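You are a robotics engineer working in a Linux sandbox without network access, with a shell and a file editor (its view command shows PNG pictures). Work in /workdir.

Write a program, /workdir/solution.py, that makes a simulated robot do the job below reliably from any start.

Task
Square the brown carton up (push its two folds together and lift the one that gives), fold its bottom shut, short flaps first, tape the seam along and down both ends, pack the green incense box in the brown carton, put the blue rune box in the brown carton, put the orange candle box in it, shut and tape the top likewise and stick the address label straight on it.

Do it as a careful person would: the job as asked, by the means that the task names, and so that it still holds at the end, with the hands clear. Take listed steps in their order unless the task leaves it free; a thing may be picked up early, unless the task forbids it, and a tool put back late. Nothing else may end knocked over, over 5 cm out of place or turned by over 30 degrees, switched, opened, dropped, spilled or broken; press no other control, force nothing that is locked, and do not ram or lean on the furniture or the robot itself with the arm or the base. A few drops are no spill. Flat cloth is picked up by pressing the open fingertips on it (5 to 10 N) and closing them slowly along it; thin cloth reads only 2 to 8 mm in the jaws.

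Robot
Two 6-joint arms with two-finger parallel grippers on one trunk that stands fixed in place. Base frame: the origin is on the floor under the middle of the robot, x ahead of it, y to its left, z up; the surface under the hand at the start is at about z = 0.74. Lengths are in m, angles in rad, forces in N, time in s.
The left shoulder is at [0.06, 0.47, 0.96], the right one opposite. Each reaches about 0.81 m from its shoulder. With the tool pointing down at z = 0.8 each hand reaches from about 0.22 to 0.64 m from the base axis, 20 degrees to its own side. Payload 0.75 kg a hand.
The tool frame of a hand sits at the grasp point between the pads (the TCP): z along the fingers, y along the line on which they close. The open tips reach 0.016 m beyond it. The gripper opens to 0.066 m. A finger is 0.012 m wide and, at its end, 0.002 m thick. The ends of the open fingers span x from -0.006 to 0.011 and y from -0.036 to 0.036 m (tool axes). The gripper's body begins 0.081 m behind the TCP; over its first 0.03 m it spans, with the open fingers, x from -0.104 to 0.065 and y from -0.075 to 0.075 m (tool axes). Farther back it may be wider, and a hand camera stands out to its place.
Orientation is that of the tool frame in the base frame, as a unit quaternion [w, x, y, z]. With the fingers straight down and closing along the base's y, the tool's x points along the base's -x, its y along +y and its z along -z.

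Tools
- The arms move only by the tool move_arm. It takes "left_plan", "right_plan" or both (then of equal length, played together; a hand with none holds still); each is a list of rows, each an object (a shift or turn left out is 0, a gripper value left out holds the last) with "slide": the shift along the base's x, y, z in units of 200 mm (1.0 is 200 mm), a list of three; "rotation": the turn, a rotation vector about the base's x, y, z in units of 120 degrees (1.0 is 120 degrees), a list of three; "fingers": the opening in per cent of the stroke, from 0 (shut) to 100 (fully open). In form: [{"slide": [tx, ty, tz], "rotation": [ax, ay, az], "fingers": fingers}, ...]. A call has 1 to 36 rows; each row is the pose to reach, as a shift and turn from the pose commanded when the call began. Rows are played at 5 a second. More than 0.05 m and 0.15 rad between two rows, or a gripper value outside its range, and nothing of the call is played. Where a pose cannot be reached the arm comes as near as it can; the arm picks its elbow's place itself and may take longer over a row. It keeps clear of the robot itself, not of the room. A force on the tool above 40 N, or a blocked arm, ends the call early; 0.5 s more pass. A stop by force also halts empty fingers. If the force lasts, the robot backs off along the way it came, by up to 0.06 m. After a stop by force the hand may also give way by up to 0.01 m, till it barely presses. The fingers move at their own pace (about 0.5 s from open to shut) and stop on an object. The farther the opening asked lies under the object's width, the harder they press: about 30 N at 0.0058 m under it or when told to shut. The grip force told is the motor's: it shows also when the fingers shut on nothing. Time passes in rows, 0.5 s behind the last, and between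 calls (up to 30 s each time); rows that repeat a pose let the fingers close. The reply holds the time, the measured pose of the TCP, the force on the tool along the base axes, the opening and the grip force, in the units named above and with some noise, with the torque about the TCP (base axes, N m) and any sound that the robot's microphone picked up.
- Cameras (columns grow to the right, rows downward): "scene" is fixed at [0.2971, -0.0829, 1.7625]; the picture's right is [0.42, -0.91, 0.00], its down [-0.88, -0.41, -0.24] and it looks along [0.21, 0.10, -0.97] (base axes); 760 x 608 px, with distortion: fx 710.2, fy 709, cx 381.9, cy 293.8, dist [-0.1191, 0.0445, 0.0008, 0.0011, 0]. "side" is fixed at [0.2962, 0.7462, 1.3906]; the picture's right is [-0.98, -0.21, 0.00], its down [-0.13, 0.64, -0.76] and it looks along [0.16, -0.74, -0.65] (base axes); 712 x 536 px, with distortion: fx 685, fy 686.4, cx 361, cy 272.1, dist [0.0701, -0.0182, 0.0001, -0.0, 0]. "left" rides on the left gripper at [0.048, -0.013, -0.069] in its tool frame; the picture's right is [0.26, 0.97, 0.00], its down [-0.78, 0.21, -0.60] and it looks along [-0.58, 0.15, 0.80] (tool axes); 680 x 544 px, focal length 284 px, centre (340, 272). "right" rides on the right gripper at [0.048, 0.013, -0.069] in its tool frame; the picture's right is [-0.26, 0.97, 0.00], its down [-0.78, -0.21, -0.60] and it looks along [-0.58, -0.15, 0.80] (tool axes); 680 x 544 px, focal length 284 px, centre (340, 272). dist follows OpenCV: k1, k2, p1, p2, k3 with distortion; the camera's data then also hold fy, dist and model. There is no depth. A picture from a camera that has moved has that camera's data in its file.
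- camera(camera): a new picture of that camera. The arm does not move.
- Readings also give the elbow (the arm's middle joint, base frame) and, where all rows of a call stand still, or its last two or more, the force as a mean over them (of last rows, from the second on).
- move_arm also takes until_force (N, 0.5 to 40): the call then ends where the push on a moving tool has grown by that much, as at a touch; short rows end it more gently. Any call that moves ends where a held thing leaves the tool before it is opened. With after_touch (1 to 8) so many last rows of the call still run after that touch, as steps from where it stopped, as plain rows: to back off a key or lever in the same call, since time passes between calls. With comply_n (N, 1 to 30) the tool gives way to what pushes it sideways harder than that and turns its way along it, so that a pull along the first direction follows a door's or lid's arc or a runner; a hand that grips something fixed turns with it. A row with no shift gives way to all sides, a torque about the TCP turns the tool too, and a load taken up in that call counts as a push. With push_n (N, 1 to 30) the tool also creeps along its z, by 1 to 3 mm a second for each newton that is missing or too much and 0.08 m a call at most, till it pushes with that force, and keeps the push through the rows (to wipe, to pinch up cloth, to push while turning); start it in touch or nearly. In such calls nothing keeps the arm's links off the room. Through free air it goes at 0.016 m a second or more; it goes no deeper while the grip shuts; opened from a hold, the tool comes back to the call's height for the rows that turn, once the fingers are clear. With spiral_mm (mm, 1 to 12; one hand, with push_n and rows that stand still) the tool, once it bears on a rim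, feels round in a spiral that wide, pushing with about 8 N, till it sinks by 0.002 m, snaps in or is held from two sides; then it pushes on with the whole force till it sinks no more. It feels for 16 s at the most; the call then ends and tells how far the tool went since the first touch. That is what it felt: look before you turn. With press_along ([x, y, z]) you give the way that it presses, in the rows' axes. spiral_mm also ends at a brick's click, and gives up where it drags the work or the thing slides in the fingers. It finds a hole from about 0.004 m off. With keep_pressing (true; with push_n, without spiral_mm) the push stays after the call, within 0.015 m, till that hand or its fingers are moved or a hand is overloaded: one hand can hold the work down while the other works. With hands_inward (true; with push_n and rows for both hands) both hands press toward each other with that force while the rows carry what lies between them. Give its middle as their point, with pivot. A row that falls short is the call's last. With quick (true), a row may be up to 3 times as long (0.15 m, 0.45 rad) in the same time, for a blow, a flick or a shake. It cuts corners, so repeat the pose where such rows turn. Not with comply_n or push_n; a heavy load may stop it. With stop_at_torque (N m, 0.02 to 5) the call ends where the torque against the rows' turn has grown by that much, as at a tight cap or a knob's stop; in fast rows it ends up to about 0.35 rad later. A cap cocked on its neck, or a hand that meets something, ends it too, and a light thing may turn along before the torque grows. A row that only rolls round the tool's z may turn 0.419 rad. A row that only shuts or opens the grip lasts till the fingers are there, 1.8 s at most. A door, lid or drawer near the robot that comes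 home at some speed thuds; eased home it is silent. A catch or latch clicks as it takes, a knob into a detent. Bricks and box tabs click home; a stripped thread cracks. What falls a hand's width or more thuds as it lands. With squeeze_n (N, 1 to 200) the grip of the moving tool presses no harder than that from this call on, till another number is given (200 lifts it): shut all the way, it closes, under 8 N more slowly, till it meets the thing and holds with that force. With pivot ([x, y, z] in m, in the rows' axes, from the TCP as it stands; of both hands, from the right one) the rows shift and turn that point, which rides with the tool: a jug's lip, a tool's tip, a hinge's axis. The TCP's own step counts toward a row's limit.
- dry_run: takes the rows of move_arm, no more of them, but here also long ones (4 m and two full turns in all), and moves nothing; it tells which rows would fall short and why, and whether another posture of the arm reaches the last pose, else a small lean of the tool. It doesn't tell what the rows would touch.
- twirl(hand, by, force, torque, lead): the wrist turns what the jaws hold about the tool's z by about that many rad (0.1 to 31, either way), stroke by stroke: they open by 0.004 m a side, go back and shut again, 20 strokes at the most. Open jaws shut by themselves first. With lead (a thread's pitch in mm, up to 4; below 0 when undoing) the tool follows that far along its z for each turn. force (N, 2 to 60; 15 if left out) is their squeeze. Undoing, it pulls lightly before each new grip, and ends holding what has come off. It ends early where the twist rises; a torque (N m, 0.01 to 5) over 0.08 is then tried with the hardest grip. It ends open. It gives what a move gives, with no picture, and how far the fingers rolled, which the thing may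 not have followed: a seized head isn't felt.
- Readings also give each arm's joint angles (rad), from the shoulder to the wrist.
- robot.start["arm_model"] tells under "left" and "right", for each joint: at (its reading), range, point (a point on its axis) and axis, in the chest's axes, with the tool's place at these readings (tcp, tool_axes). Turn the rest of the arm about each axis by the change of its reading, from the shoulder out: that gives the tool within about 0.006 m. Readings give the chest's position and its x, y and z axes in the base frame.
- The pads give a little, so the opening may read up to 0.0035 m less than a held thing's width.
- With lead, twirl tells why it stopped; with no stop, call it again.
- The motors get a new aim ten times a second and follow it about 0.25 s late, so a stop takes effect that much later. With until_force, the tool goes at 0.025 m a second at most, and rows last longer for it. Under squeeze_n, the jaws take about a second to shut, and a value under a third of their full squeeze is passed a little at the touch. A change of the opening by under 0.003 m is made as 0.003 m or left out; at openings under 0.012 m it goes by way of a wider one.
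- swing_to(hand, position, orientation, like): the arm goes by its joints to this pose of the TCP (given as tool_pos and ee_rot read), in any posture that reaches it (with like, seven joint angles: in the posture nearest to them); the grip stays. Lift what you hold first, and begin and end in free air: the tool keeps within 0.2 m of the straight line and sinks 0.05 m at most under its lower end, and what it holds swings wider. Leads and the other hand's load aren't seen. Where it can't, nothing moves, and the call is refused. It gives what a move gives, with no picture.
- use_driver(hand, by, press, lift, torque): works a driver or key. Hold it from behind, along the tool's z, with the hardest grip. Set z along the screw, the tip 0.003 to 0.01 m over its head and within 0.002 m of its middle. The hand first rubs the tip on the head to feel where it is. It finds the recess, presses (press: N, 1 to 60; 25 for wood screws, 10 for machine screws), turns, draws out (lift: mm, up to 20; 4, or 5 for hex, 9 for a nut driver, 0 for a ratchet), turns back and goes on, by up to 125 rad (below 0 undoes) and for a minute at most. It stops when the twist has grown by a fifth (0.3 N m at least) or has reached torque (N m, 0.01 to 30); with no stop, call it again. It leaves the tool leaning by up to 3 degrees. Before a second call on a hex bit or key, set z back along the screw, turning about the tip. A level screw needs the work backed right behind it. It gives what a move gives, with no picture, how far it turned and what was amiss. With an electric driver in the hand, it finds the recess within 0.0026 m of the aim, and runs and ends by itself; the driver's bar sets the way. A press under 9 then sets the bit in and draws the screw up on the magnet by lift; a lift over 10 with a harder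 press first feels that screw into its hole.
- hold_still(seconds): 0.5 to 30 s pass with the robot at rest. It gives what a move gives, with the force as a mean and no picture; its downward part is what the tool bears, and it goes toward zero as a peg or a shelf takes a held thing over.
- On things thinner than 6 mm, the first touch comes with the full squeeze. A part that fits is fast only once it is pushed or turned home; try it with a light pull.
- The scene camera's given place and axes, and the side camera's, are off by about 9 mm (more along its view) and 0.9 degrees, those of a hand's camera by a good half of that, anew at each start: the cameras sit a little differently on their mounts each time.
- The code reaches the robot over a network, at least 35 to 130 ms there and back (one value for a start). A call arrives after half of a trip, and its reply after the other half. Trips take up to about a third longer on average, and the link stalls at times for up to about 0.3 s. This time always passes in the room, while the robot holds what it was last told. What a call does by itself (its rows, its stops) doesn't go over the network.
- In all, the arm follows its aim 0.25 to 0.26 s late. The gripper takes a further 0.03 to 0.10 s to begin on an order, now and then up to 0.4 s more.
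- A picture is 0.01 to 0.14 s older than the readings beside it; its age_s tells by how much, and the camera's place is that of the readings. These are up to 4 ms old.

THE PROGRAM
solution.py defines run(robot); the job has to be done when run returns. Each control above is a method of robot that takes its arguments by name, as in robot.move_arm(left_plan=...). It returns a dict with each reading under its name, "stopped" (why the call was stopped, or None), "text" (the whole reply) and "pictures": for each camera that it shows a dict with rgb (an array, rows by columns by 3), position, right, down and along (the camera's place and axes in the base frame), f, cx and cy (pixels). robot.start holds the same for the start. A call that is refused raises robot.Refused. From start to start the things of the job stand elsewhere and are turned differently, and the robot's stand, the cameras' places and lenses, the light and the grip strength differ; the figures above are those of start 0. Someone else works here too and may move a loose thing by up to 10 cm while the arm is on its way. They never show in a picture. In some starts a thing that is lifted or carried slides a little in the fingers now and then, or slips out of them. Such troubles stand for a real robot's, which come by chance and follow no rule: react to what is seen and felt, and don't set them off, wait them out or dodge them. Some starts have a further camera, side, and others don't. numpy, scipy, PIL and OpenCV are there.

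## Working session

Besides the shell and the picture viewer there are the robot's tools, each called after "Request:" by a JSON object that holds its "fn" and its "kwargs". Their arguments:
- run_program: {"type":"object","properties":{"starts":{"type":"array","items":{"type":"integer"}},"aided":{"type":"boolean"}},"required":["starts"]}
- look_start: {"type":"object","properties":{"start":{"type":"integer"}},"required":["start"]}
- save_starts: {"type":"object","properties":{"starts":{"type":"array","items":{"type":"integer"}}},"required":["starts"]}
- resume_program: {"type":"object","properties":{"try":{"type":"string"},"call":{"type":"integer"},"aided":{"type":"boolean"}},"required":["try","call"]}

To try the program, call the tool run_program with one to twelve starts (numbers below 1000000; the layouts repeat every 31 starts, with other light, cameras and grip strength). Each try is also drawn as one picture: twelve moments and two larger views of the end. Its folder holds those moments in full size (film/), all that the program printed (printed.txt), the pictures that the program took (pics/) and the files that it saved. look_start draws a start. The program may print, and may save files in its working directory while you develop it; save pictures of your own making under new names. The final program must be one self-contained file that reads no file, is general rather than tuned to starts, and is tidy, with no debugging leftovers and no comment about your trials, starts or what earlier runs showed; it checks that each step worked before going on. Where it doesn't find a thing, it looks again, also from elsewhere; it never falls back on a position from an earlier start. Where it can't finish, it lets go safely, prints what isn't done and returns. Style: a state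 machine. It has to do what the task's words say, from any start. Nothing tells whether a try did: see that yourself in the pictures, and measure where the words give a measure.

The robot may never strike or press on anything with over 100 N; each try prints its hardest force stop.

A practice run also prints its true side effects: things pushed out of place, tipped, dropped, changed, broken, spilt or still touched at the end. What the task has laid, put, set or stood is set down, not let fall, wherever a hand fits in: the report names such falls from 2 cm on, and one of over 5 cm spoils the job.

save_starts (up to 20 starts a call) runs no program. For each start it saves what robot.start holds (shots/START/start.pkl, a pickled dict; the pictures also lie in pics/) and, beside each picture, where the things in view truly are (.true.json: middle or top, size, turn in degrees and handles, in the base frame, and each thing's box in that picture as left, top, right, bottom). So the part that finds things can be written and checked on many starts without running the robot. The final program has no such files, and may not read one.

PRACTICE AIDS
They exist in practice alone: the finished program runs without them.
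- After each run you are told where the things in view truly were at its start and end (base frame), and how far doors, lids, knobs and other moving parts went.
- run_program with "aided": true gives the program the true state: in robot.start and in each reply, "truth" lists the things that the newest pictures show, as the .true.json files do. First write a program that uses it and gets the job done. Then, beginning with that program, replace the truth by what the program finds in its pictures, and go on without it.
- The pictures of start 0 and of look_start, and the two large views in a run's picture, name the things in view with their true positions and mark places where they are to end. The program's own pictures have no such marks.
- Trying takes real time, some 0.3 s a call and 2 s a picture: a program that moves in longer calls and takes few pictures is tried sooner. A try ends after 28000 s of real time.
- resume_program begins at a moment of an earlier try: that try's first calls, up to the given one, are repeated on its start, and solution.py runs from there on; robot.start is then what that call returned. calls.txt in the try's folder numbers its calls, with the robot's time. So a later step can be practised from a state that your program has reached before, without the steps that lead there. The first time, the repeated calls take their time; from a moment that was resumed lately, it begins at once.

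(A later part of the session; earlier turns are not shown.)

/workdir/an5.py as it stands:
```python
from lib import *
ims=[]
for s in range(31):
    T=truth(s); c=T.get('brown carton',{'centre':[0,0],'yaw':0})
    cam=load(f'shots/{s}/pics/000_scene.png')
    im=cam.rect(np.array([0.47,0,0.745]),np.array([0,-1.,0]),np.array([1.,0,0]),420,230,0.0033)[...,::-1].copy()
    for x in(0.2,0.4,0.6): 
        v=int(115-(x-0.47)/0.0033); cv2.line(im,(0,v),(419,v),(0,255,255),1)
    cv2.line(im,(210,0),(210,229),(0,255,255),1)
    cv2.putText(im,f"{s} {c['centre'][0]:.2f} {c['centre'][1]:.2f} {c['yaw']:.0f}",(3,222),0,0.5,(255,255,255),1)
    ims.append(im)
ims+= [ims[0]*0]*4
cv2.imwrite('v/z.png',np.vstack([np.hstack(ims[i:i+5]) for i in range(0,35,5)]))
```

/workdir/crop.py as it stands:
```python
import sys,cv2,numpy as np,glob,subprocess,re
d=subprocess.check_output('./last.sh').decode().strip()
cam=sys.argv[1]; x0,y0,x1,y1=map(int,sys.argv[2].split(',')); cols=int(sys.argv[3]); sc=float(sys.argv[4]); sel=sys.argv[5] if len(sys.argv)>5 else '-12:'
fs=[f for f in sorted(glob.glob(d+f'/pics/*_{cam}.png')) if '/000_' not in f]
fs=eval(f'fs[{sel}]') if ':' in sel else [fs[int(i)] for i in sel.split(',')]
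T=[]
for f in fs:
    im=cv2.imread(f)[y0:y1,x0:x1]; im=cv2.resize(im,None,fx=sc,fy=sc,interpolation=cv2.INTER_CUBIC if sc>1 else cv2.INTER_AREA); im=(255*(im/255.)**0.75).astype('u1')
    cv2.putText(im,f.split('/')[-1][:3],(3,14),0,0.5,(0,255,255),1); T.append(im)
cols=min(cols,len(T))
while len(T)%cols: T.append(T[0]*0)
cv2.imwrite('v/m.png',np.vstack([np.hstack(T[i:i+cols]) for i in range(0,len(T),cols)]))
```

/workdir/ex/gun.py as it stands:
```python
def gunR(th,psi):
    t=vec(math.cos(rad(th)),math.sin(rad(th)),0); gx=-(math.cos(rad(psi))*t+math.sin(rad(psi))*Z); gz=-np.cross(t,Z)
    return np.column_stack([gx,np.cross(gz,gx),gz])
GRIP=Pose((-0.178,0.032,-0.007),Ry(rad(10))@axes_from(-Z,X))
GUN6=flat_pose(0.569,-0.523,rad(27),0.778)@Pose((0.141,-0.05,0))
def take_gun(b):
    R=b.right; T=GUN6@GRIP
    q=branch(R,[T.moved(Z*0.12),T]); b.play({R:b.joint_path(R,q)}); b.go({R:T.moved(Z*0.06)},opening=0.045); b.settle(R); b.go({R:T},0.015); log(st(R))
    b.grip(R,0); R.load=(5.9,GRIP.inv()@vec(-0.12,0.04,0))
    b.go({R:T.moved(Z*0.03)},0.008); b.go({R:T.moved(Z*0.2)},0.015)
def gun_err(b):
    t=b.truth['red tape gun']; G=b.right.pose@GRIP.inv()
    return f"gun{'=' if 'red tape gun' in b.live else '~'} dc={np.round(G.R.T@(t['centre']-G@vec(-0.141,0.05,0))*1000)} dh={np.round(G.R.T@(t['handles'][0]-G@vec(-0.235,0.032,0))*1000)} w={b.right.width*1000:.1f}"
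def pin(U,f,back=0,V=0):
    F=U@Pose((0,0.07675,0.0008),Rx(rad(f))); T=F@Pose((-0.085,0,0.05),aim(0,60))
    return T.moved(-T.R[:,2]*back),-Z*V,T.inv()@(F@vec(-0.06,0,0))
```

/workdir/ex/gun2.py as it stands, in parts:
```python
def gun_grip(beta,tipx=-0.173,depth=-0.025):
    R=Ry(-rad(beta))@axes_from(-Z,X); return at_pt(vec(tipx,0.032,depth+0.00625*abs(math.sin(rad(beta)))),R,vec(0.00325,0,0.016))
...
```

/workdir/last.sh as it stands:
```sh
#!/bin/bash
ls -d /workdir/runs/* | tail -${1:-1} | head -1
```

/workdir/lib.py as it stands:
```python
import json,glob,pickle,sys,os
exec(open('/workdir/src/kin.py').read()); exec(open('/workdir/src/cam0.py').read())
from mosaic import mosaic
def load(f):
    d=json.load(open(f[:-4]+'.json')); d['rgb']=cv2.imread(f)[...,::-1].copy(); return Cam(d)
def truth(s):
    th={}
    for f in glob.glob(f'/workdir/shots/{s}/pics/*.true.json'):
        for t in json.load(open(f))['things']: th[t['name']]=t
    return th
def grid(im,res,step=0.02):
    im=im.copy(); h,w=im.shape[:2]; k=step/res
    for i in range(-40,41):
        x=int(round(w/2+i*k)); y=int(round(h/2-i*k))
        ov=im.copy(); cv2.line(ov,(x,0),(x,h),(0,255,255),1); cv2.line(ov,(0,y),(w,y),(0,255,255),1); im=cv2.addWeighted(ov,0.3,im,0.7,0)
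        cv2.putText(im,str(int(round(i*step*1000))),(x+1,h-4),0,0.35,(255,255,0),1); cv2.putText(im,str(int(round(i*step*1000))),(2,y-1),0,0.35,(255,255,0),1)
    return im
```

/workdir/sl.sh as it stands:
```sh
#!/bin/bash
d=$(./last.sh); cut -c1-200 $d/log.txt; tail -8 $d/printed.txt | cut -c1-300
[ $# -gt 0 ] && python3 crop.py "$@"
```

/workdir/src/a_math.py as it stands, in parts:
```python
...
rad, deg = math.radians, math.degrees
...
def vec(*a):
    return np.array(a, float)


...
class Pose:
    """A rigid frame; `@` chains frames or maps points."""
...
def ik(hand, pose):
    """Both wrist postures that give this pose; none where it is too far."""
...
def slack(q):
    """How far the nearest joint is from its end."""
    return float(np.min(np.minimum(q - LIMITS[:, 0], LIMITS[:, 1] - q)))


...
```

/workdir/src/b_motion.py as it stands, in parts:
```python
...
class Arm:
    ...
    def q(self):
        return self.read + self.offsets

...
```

Request:
{"fn": "resume_program", "kwargs": {"try": "048_start6", "call": 204, "aided": true}}

```text
start 6: the program ran to its end; ended at 272 s after 38 calls; force stops 0; side effects: order gun is still touched; picture: runs/049_start6/film.png
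truly, at the start (base frame, m): brown carton middle [0.465, 0.035, 0.742], turned -90.0 degrees; green incense box middle [0.488, 0.293, 0.762], turned -78.0 degrees; brown carton inside top [0.42, 0.035, 0.818], turned -90.0 degrees; blue rune box middle [0.417, -0.432, 0.765], turned -78.0 degrees; orange candle box middle [0.508, -0.388, 0.774], turned -67.0 degrees; address label middle [0.622, 0.315, 0.824], turned -81.0 degrees; brown carton back bottom flap middle [0.376, -0.115, 0.751], turned to 0.0 degrees (shut 90.0, open 0.0); brown carton left bottom flap middle [0.38, 0.07, 0.748], turned to 0.0 degrees (shut 90.0, open 0.0); brown carton front bottom flap middle [0.376, 0.035, 0.742], turned to 0.0 degrees (shut 90.0, open 0.0); brown carton back wall middle [0.465, -0.115, 0.751], turned to 178.0 degrees (shut 90.0, open 0.0); brown carton left wall middle [0.465, 0.07, 0.748], turned to 2.0 degrees (shut 90.0, open 0.0); brown carton left top flap middle [0.55, 0.07, 0.748], turned to 0.0 degrees (shut 90.0, open 0.0); brown carton back top flap middle [0.554, -0.115, 0.751], turned to 0.0 degrees (shut 90.0, open 0.0); brown carton front top flap middle [0.554, 0.035, 0.742], turned to 0.0 degrees (shut 90.0, open 0.0); order board middle [0.587, 0.309, 0.744], turned -81.0 degrees
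truly, at the end (base frame, m): brown carton middle [0.372, -0.178, 0.866], turned -47.0 degrees; green incense box middle [0.488, 0.293, 0.762], turned -78.0 degrees; brown carton inside top [0.428, -0.125, 0.911], turned -47.0 degrees; blue rune box middle [0.417, -0.432, 0.765], turned -78.0 degrees; orange candle box middle [0.508, -0.388, 0.774], turned -67.0 degrees; address label middle [0.622, 0.315, 0.824], turned -81.0 degrees; red tape gun middle [0.464, -0.311, 1.247], turned 136.0 degrees; brown carton left bottom flap middle [0.378, -0.071, 0.913], turned to 90.0 degrees (shut 90.0, open 0.0); brown carton left wall middle [0.352, -0.043, 0.866], turned to 89.8 degrees (shut 90.0, open 0.0); brown carton back bottom flap middle [0.457, -0.099, 0.917], turned to 90.3 degrees (shut 90.0, open 0.0); brown carton front bottom flap middle [0.4, -0.152, 0.917], turned to 90.3 degrees (shut 90.0, open 0.0); brown carton back wall middle [0.485, -0.073, 0.866], turned to 90.2 degrees (shut 90.0, open 0.0); brown carton right bottom flap middle [0.479, -0.179, 0.913], turned to 90.0 degrees (shut 90.0, open 0.0); brown carton left top flap middle [0.352, -0.043, 0.782], turned to 0.0 degrees (shut 90.0, open 0.0); brown carton back top flap middle [0.484, -0.073, 0.778], turned to 0.6 degrees (shut 90.0, open 0.0); brown carton right wall middle [0.505, -0.207, 0.866], turned to 89.8 degrees (shut 90.0, open 0.0)
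truly, parts that move: brown carton back bottom flap turns from 90 (shut) to 0 (open) degrees: 0 at the start, 0 to 90.4 on the way, 90.3 at the end; brown carton left bottom flap turns from 90 (shut) to 0 (open) degrees: 0 at the start, 0 to 90.2 on the way, 90 at the end; brown carton front bottom flap turns from 90 (shut) to 0 (open) degrees: 0 at the start, 0 to 90.3 on the way, 90.3 at the end; brown carton back wall turns from 90 (shut) to 0 (open) degrees: 178 at the start, 90.1 to 178 on the way, 90.2 at the end; brown carton left wall turns from 90 (shut) to 0 (open) degrees: 2 at the start, 2 to 89.9 on the way, 89.8 at the end; brown carton left top flap turns from 90 (shut) to 0 (open) degrees: 0 at the start, 0 to 0 on the way, 0 at the end; brown carton back top flap turns from 90 (shut) to 0 (open) degrees: 0 at the start, 0 to 8.1 on the way, 0.6 at the end; brown carton front top flap turns from 90 (shut) to 0 (open) degrees: 0 at the start, -3.3 to 1.7 on the way, 1.6 at the end
```

```bash
cd /workdir; ./sl.sh side 300,20,600,400 5 1.3 -10:
```

```text
#2 TC [ 430. -126.  866.] head 133.1 z [ 0. -0. -1.] skew 89.8 rms 0.7 bb=90 fb=90 lb=90
left off roll [-4.2  1.3 14.8] r tip=[ 478 -149 1102] err=[ 0.2 -3.1  0. ] rot=[-0.3 -0.6 -0.3] F=[7. 2. 2.] w=21.8 | l tip=[ 352  -41 1001] err=[ 1.1 -0.1 -1.2] rot=[-0.  -0.3 -0.2] F=[ 4. -7. -2.] w
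#5 TC [ 430. -126.  866.] head 133.1 z [-0.  0. -1.] skew 89.8 rms 0.6 bb=90 fb=90 lb=90
    gun= dc=[ 0.  0. -1.] dh=[1. 1. 2.] w=21.8 []
left on roll [-3.3  1.7 15. ] r tip=[ 478 -149 1102] err=[-0.6 -2.8  0.2] rot=[-0.2 -0.5 -0.3] F=[6. 2. 0.] w=21.8 | l tip=[478 -95 922] err=[-0.5  2.3 -3.1] rot=[ 0.3 -0.3 -0.3] F=[-4.  4. 14.] w=0.0
#13 TC [ 429. -126.  866.] head 133.1 z [ 0. -0. -1.] skew 89.8 rms 0.7 bb=90 fb=90 lb=90
    gun= dc=[ 0.  0. -1.] dh=[1. 1. 2.] w=21.8 []
14 heard rip
along roll [20.3  6.6 14.8] r tip=[ 441 -108 1107] err=[ 128.2 -138.4   20.2] rot=[23.5 25.2  2.3] F=[ 2. -2. -5.] w=21.8 | l tip=[479 -95 922] err=[-0.3  2.  -3.1] rot=[ 0.2 -0.6 -0.4] F=[ 3. -2. 14.
#16 TC [ 429. -126.  866.] head 133.1 z [ 0. -0. -1.] skew 89.8 rms 0.7 bb=90 fb=90 lb=90
    gun= dc=[ 1.  1. -1.] dh=[1. 2. 1.] w=21.8 []
17 heard rip
corner roll [  9.  -20.9  13.1] r tip=[ 395  -47 1092] err=[ 133.7 -132.5   69.4] rot=[23.6 19.4  4.8] F=[ 2.  2. 11.] w=21.9 | l tip=[478 -95 922] err=[-0.5  1.9 -3.3] rot=[ 0.2 -0.5 -0.3] F=[ 2. -2.
#19 TC [ 430. -125.  866.] head 132.8 z [ 0.  0. -1.] skew 89.8 rms 0.8 bb=90 fb=90 lb=90 rb=90
    gun= dc=[-0.  2.  0.] dh=[ 1.  1. -0.] w=21.9 []
20 heard rip
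down roll [ -3.  -34.8 -13.5] r tip=[ 396  -43 1059] err=[ 134.3 -128.8   93.6] rot=[21.5 13.9  7.1] F=[-2.  3. 27.] w=25.3 | l tip=[478 -96 921] err=[-0.5  1.7 -4. ] rot=[ 0.2 -0.5 -0.3] F=[ 2. -2. 1
#22 TC [ 437. -119.  866.] head 132.8 z [-0. -0. -1.] skew 89.8 rms 0.9 bb=90 fb=90 lb=90 rb=90 bt=8
    gun= dc=[-8.  9.  1.] dh=[ -0. -12.  -2.] w=25.3 []
tilt 35 roll [ -1.2 -30.3  -6.2] r tip=[ 416  -67 1080] err=[ 140.4 -138.    91.8] rot=[23.  14.5  5.5] F=[-2.  1. 19.] w=25.4 | l tip=[478 -96 922] err=[-0.5  1.6 -3.7] rot=[ 0.2 -0.5 -0.3] F=[ 1. -1
#25 TC [ 434. -121.  866.] head 132.9 z [-0. -0. -1.] skew 89.8 rms 1.0 bb=90 fb=90 lb=90 rb=90 bt=6 ft=-3
    gun= dc=[-8.  9.  1.] dh=[ -1. -12.  -2.] w=25.4 []
tilt 45 roll [ -1.  -29.2   1.9] r tip=[ 438  -91 1095] err=[ 146.3 -145.    87.4] rot=[24.2 14.6  4.4] F=[-2. -1. 15.] w=25.4 | l tip=[478 -96 922] err=[-0.6  1.6 -3.5] rot=[ 0.2 -0.5 -0.3] F=[ 2. -2
#28 TC [ 433. -122.  866.] head 132.9 z [-0. -0. -1.] skew 89.8 rms 1.0 bb=90 fb=90 lb=90 rb~90 bt=4 ft=-2
    gun= dc=[-8.  8.  1.] dh=[ -1. -13.  -2.] w=25.4 []
tilt 55 roll [  7.6 -25.7  10.9] r tip=[ 455 -114 1105] err=[ 145.6 -147.8   81.8] rot=[25.9 15.8  3.8] F=[ 0.  1. 12.] w=25.3 | l tip=[478 -95 922] err=[-0.6  1.8 -3.4] rot=[ 0.2 -0.5 -0.3] F=[ 2. -2
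#31 TC [ 431. -124.  866.] head 133.0 z [-0.  0. -1.] skew 89.8 rms 0.7 bb=90 fb=90 lb=90 rb~90 bt=3
    gun= dc=[-9.  8. -0.] dh=[ -1. -13.  -2.] w=25.3 []
32 heard snap, rip, snap
off roll [89.6 -2.7 97.2] r tip=[ 435  -96 1175] err=[ 131.7 -137.4   34.2] rot=[24.9 22.5  3.2] F=[-0.  2. -8.] w=21.9 | l tip=[478 -96 922] err=[-0.8  1.6 -3.1] rot=[ 0.2 -0.7 -0.4] F=[ 1. -1. 14.] 
#34 TC [ 429. -126.  866.] head 132.9 z [-0.  0. -1.] skew 89.8 rms 1.1 bb=90 fb=90 lb=90 rb~90
    gun= dc=[-4.  1.  1.] dh=[-3.  3. -4.] w=21.9 []
free roll [-45.5  99.9 227. ] r tip=[ 478 -296 1281] err=[ 127.3 -140.1   38.5] rot=[26.1 21.4  2.8] F=[ -7.   0. -10.] w=21.9 | l tip=[ 378   12 1027] err=[1.4 0.3 1.3] rot=[-0.1 -0.4 -0. ] F=[ 6. -6
#38 TC [ 428. -125.  866.] head 133.1 z [-0.  0. -1.] skew 89.8 rms 0.6 bb=90 fb=90 lb=90 rb=90
    gun= dc=[-4. -0.  0.] dh=[-4.  1. -5.] w=21.9 []
```

View /workdir/v/m.png

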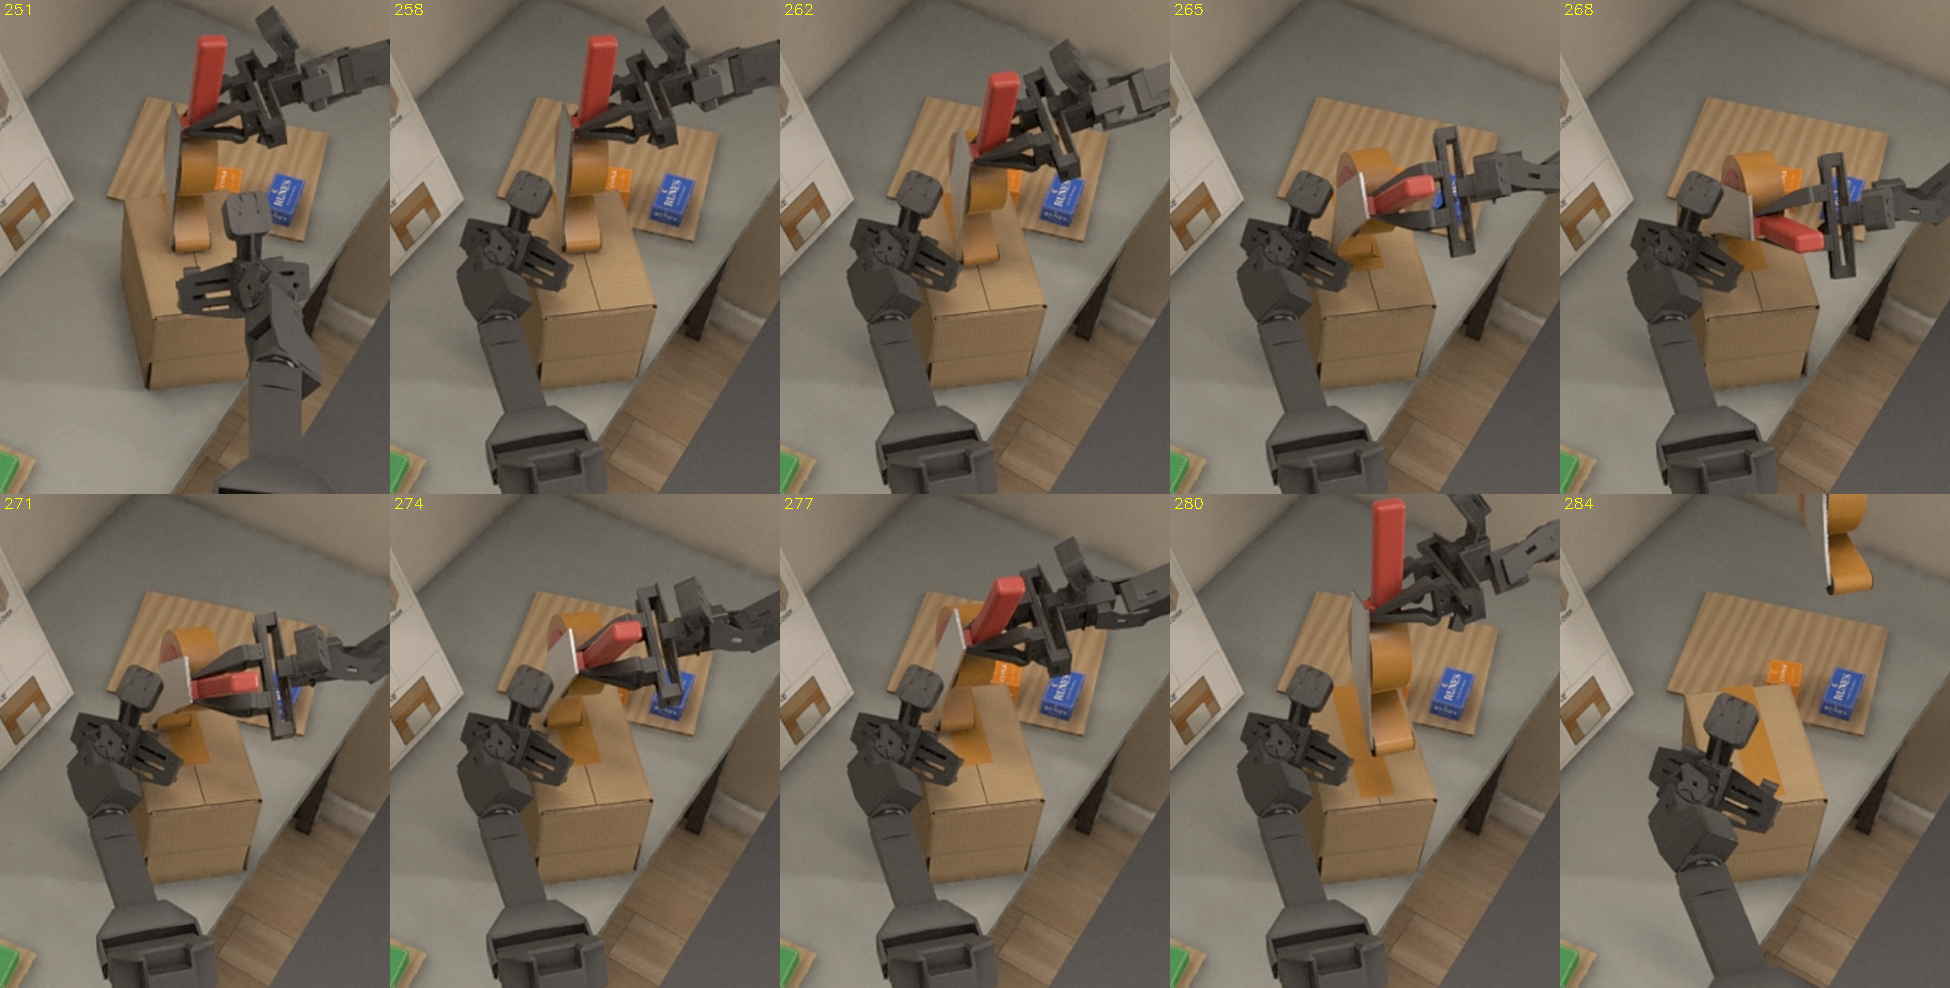

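```bash
cd /workdir; python3 - <<'E'
import pickle,numpy as np
r=pickle.load(open('runs/049_start6/rec.pkl','rb'))
for i in(13,16,31):
    print(i,r[i][0],len(r[i][1]['right_plan']),[k for k in r[i][2] if not k.startswith(('left_','right_'))]); print('\n'.join(l for l in r[i][2]['text'].split('\n') if not l.startswith(('left_','chest','right_e','right_w','right_g','right_f'))))
    print(np.degrees(r[i][3]['right'][2]).round())
E
```

```text
13 move_arm 14 ['stopped', 'text', 'time', 'right hand out of reach, approached as far as the arm can', "right joints allow a turn about the tool's z of", 'chest position', 'chest axes', 'heard', 'truth']
time: 255.5
right_tool_pos: [0.4331, -0.1202, 1.116]
right_joint angles: [0.745, -0.084, 0.0, 1.97, -0.503, -0.044, 0.517]
right hand out of reach, approached as far as the arm can: row 5 (row 5: the arm can't take that pose from this posture; short by 0.026 m and 0.07 rad)
right joints allow a turn about the tool's z of: [3.142, -3.491]
heard: rip
[  79.   11.  101.   84.  -45. -111.]
16 move_arm 7 ['stopped', 'text', 'time', "right joints allow a turn about the tool's z of", 'chest position', 'chest axes', 'heard', 'truth']
time: 257.8
right_tool_pos: [0.3872, -0.0607, 1.0968]
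right_joint angles: [1.042, 0.021, 0.0, 1.997, 0.991, -0.471, -1.368]
right joints allow a turn about the tool's z of: [4.363, -1.571]
heard: rip
[  88.   28.   92.   79.  -60. -125.]
31 move_arm 17 ['stopped', 'text', 'time', "right joints allow a turn about the tool's z of", 'chest position', 'chest axes', 'heard', 'truth']
time: 267.6
right_tool_pos: [0.4269, -0.1103, 1.1818]
right_joint angles: [0.723, -0.12, 0.0, 1.819, -2.234, -0.171, 2.574]
right joints allow a turn about the tool's z of: [0.524, -5.585]
heard: snap, rip, snap
[  79.    7.   93.   99.  -40. -111.]
```

```bash
cd /workdir; cat > an11.py <<'E'
exec(open('src/a_math.py').read()); exec(open('ex/sq.py').read()); exec(open('ex/gun.py').read()); exec(open('ex/gun2.py').read())
def path(xc,yc,t,top,G,prof):
    d=vec(math.cos(rad(t)),math.sin(rad(t)),0); c=vec(xc,yc,top); h=0.126
    pts=[(-h-0.015,-0.055,92),(-h,0,92),(-0.11,0.0125,92),(-0.03,0.0125,prof[0]),(0.04,0.0125,prof[1]),(0.11,0.0125,30),(h,0,25),(h,-0.055,25),(h+0.01,-0.055,45)]
    P=[]
    for a,b in zip(pts,pts[1:]):
        n=max(1,int(max(math.hypot(a[0]-b[0],a[1]-b[1])/0.015,abs(a[2]-b[2])/5)))
        for u in np.arange(n)/n:
            s,z,p=np.array(a)*(1-u)+np.array(b)*u; P.append(Pose(c+d*s+Z*z,gunR(t,p))@G)
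    return P
def score(P):
    Q=[ik('right',p) for p in P]
    if not all(Q): return None
    out=[]
    for k in(0,1):
        qs=np.array([q[k] for q in Q]); s=min(slack(q) for q in qs); v=np.abs(np.diff(qs,axis=0)).max()
        if v<3: out.append((s,np.abs(qs[:,4]).min(),qs[:,2].min()))
    return max(out) if out else (0,0,0)
if __name__=='__main__':
  print('t          ',' '.join(f'{t:8d}' for t in range(110,181,10)))
  for beta,prof in((5,(85,70)),(5,(60,45)),(25,(92,85)),(15,(55,40))):
    G=gun_grip(beta,-0.182)
    for top in(0.92,0.846):
      print('beta',beta,prof,'top',top)
      for xc,yc in((0.38,0),(0.44,0),(0.38,-0.06),(0.44,-0.06),(0.5,-0.06)):
        row=[]
        for t in range(110,181,10):
            r=score(path(xc,yc,t,top,G,prof))
            row.append('   far  ' if r is None else f'{deg(r[0]):4.0f}/{deg(r[1]):3.0f}')
        print(xc,f'{yc:5.2f}',' '.join(row))
E
python3 an11.py; python3 an5.py
```

```text
t                110      120      130      140      150      160      170      180
beta 5 (85, 70) top 0.92
0.38  0.00    far      far     11/ 18   25/ 17   35/ 17   39/ 20   30/ 26   18/ 34
0.44  0.00    far      far     11/ 15   25/ 14   35/ 16   28/ 20   14/ 28    far  
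0.38 -0.06    far     12/ 22   25/ 20   34/ 19   43/ 20   43/ 23   35/ 29   25/ 37
0.44 -0.06    far     11/ 19   24/ 18   34/ 17   42/ 19   33/ 25   22/ 33    far  
0.5 -0.06    far      8/ 16   23/ 14   33/ 15   31/ 19   19/ 27    far      far  
beta 5 (85, 70) top 0.846
0.38  0.00    far      far      3/ 32   16/ 30   25/ 30   32/ 33   24/ 38   13/ 46
0.44  0.00    far      far      3/ 28   16/ 27   25/ 28   22/ 32   10/ 39    far  
0.38 -0.06    far      4/ 37   16/ 34   25/ 33   32/ 34   36/ 37   29/ 43   20/ 51
0.44 -0.06    far      3/ 33   16/ 31   25/ 31   32/ 33   27/ 38   17/ 45    0/ 54
0.5 -0.06    far     -0/ 29   14/ 27   24/ 28   25/ 31   14/ 38    far      far  
beta 5 (60, 45) top 0.92
0.38  0.00    far      far     11/ 18   25/ 17   35/ 19   39/ 23   30/ 29   18/ 37
0.44  0.00    far      far     11/ 15   25/ 15   35/ 18   28/ 23   14/ 31    far  
0.38 -0.06    far     12/ 22   25/ 20   34/ 20   43/ 22   43/ 27   35/ 32   25/ 40
0.44 -0.06    far     11/ 19   24/ 17   34/ 19   42/ 23   33/ 28   22/ 36    far  
0.5 -0.06    far      8/ 16   23/ 15   33/ 17   31/ 22   19/ 30    far      far  
beta 5 (60, 45) top 0.846
0.38  0.00    far      far      3/ 32   16/ 30   25/ 31   32/ 35   24/ 41   13/ 48
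0.44  0.00    far      far      3/ 28   16/ 27   25/ 29   22/ 35   10/ 42    far  
0.38 -0.06    far      4/ 37   16/ 34   25/ 34   32/ 36   36/ 40   29/ 46   20/ 54
0.44 -0.06    far      3/ 33   16/ 31   25/ 32   32/ 35   27/ 41   17/ 48    0/ 56
0.5 -0.06    far     -0/ 28   14/ 27   24/ 29   25/ 34   14/ 40    far      far  
beta 25 (92, 85) top 0.92
0.38  0.00    far      far      far     14/ 17   29/ 17   40/ 15   29/  9    far  
0.44  0.00    far      far      far     15/ 20   30/ 19   26/ 14    far      far  
0.38 -0.06    far      far     13/ 12   28/ 15   39/ 15   45/ 12   36/  6   24/  2
0.44 -0.06    far      far     13/ 16   29/ 17   40/ 15   33/ 10   17/  4    far  
0.5 -0.06    far      far     11/ 20   28/ 19   30/ 15    far      far      far  
beta 25 (92, 85) top 0.846
0.38  0.00    far      far      far      7/  4   21/  4   31/  2   27/  4   13/ 12
0.44  0.00    far      far      far      8/  7   22/  6   24/  2    6/  6    far  
0.38 -0.06    far      far      6/  0   20/  1   30/  3   38/  4   33/  8   23/ 15
0.44 -0.06    far      far      6/  3   21/  4   31/  2   30/  4   19/ 11    far  
0.5 -0.06    far      far      5/  7   20/  7   27/  3   13/  5    far      far  
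beta 15 (55, 40) top 0.92
0.38  0.00    far      far      far      0/  0   33/  4   40/  8   31/ 14   16/ 23
0.44  0.00    far      far      far     21/  3   33/  3   28/  9    far      far  
0.38 -0.06    far      far     20/  2   32/  3   42/  6   45/ 11   37/ 18   26/ 25
0.44 -0.06    far      far     20/  1   32/  2   42/  7   34/ 14   22/ 21    far  
0.5 -0.06    far      far     19/  2   32/  1   31/  8   17/ 15    far      far  
beta 15 (55, 40) top 0.846
0.38  0.00    far      far      far     13/ 13   24/ 15   32/ 19   26/ 26   14/ 34
0.44  0.00    far      far      far     13/ 10   24/ 14   24/ 20   11/ 27    far  
0.38 -0.06    far    -11/ 19   12/ 17   23/ 17   31/ 20   38/ 24   31/ 31   22/ 39
0.44 -0.06    far      far     13/ 14   23/ 15   32/ 19   29/ 26   19/ 33    far  
0.5 -0.06    far      far     11/ 11   23/ 13   27/ 18   15/ 26    far      far  
```

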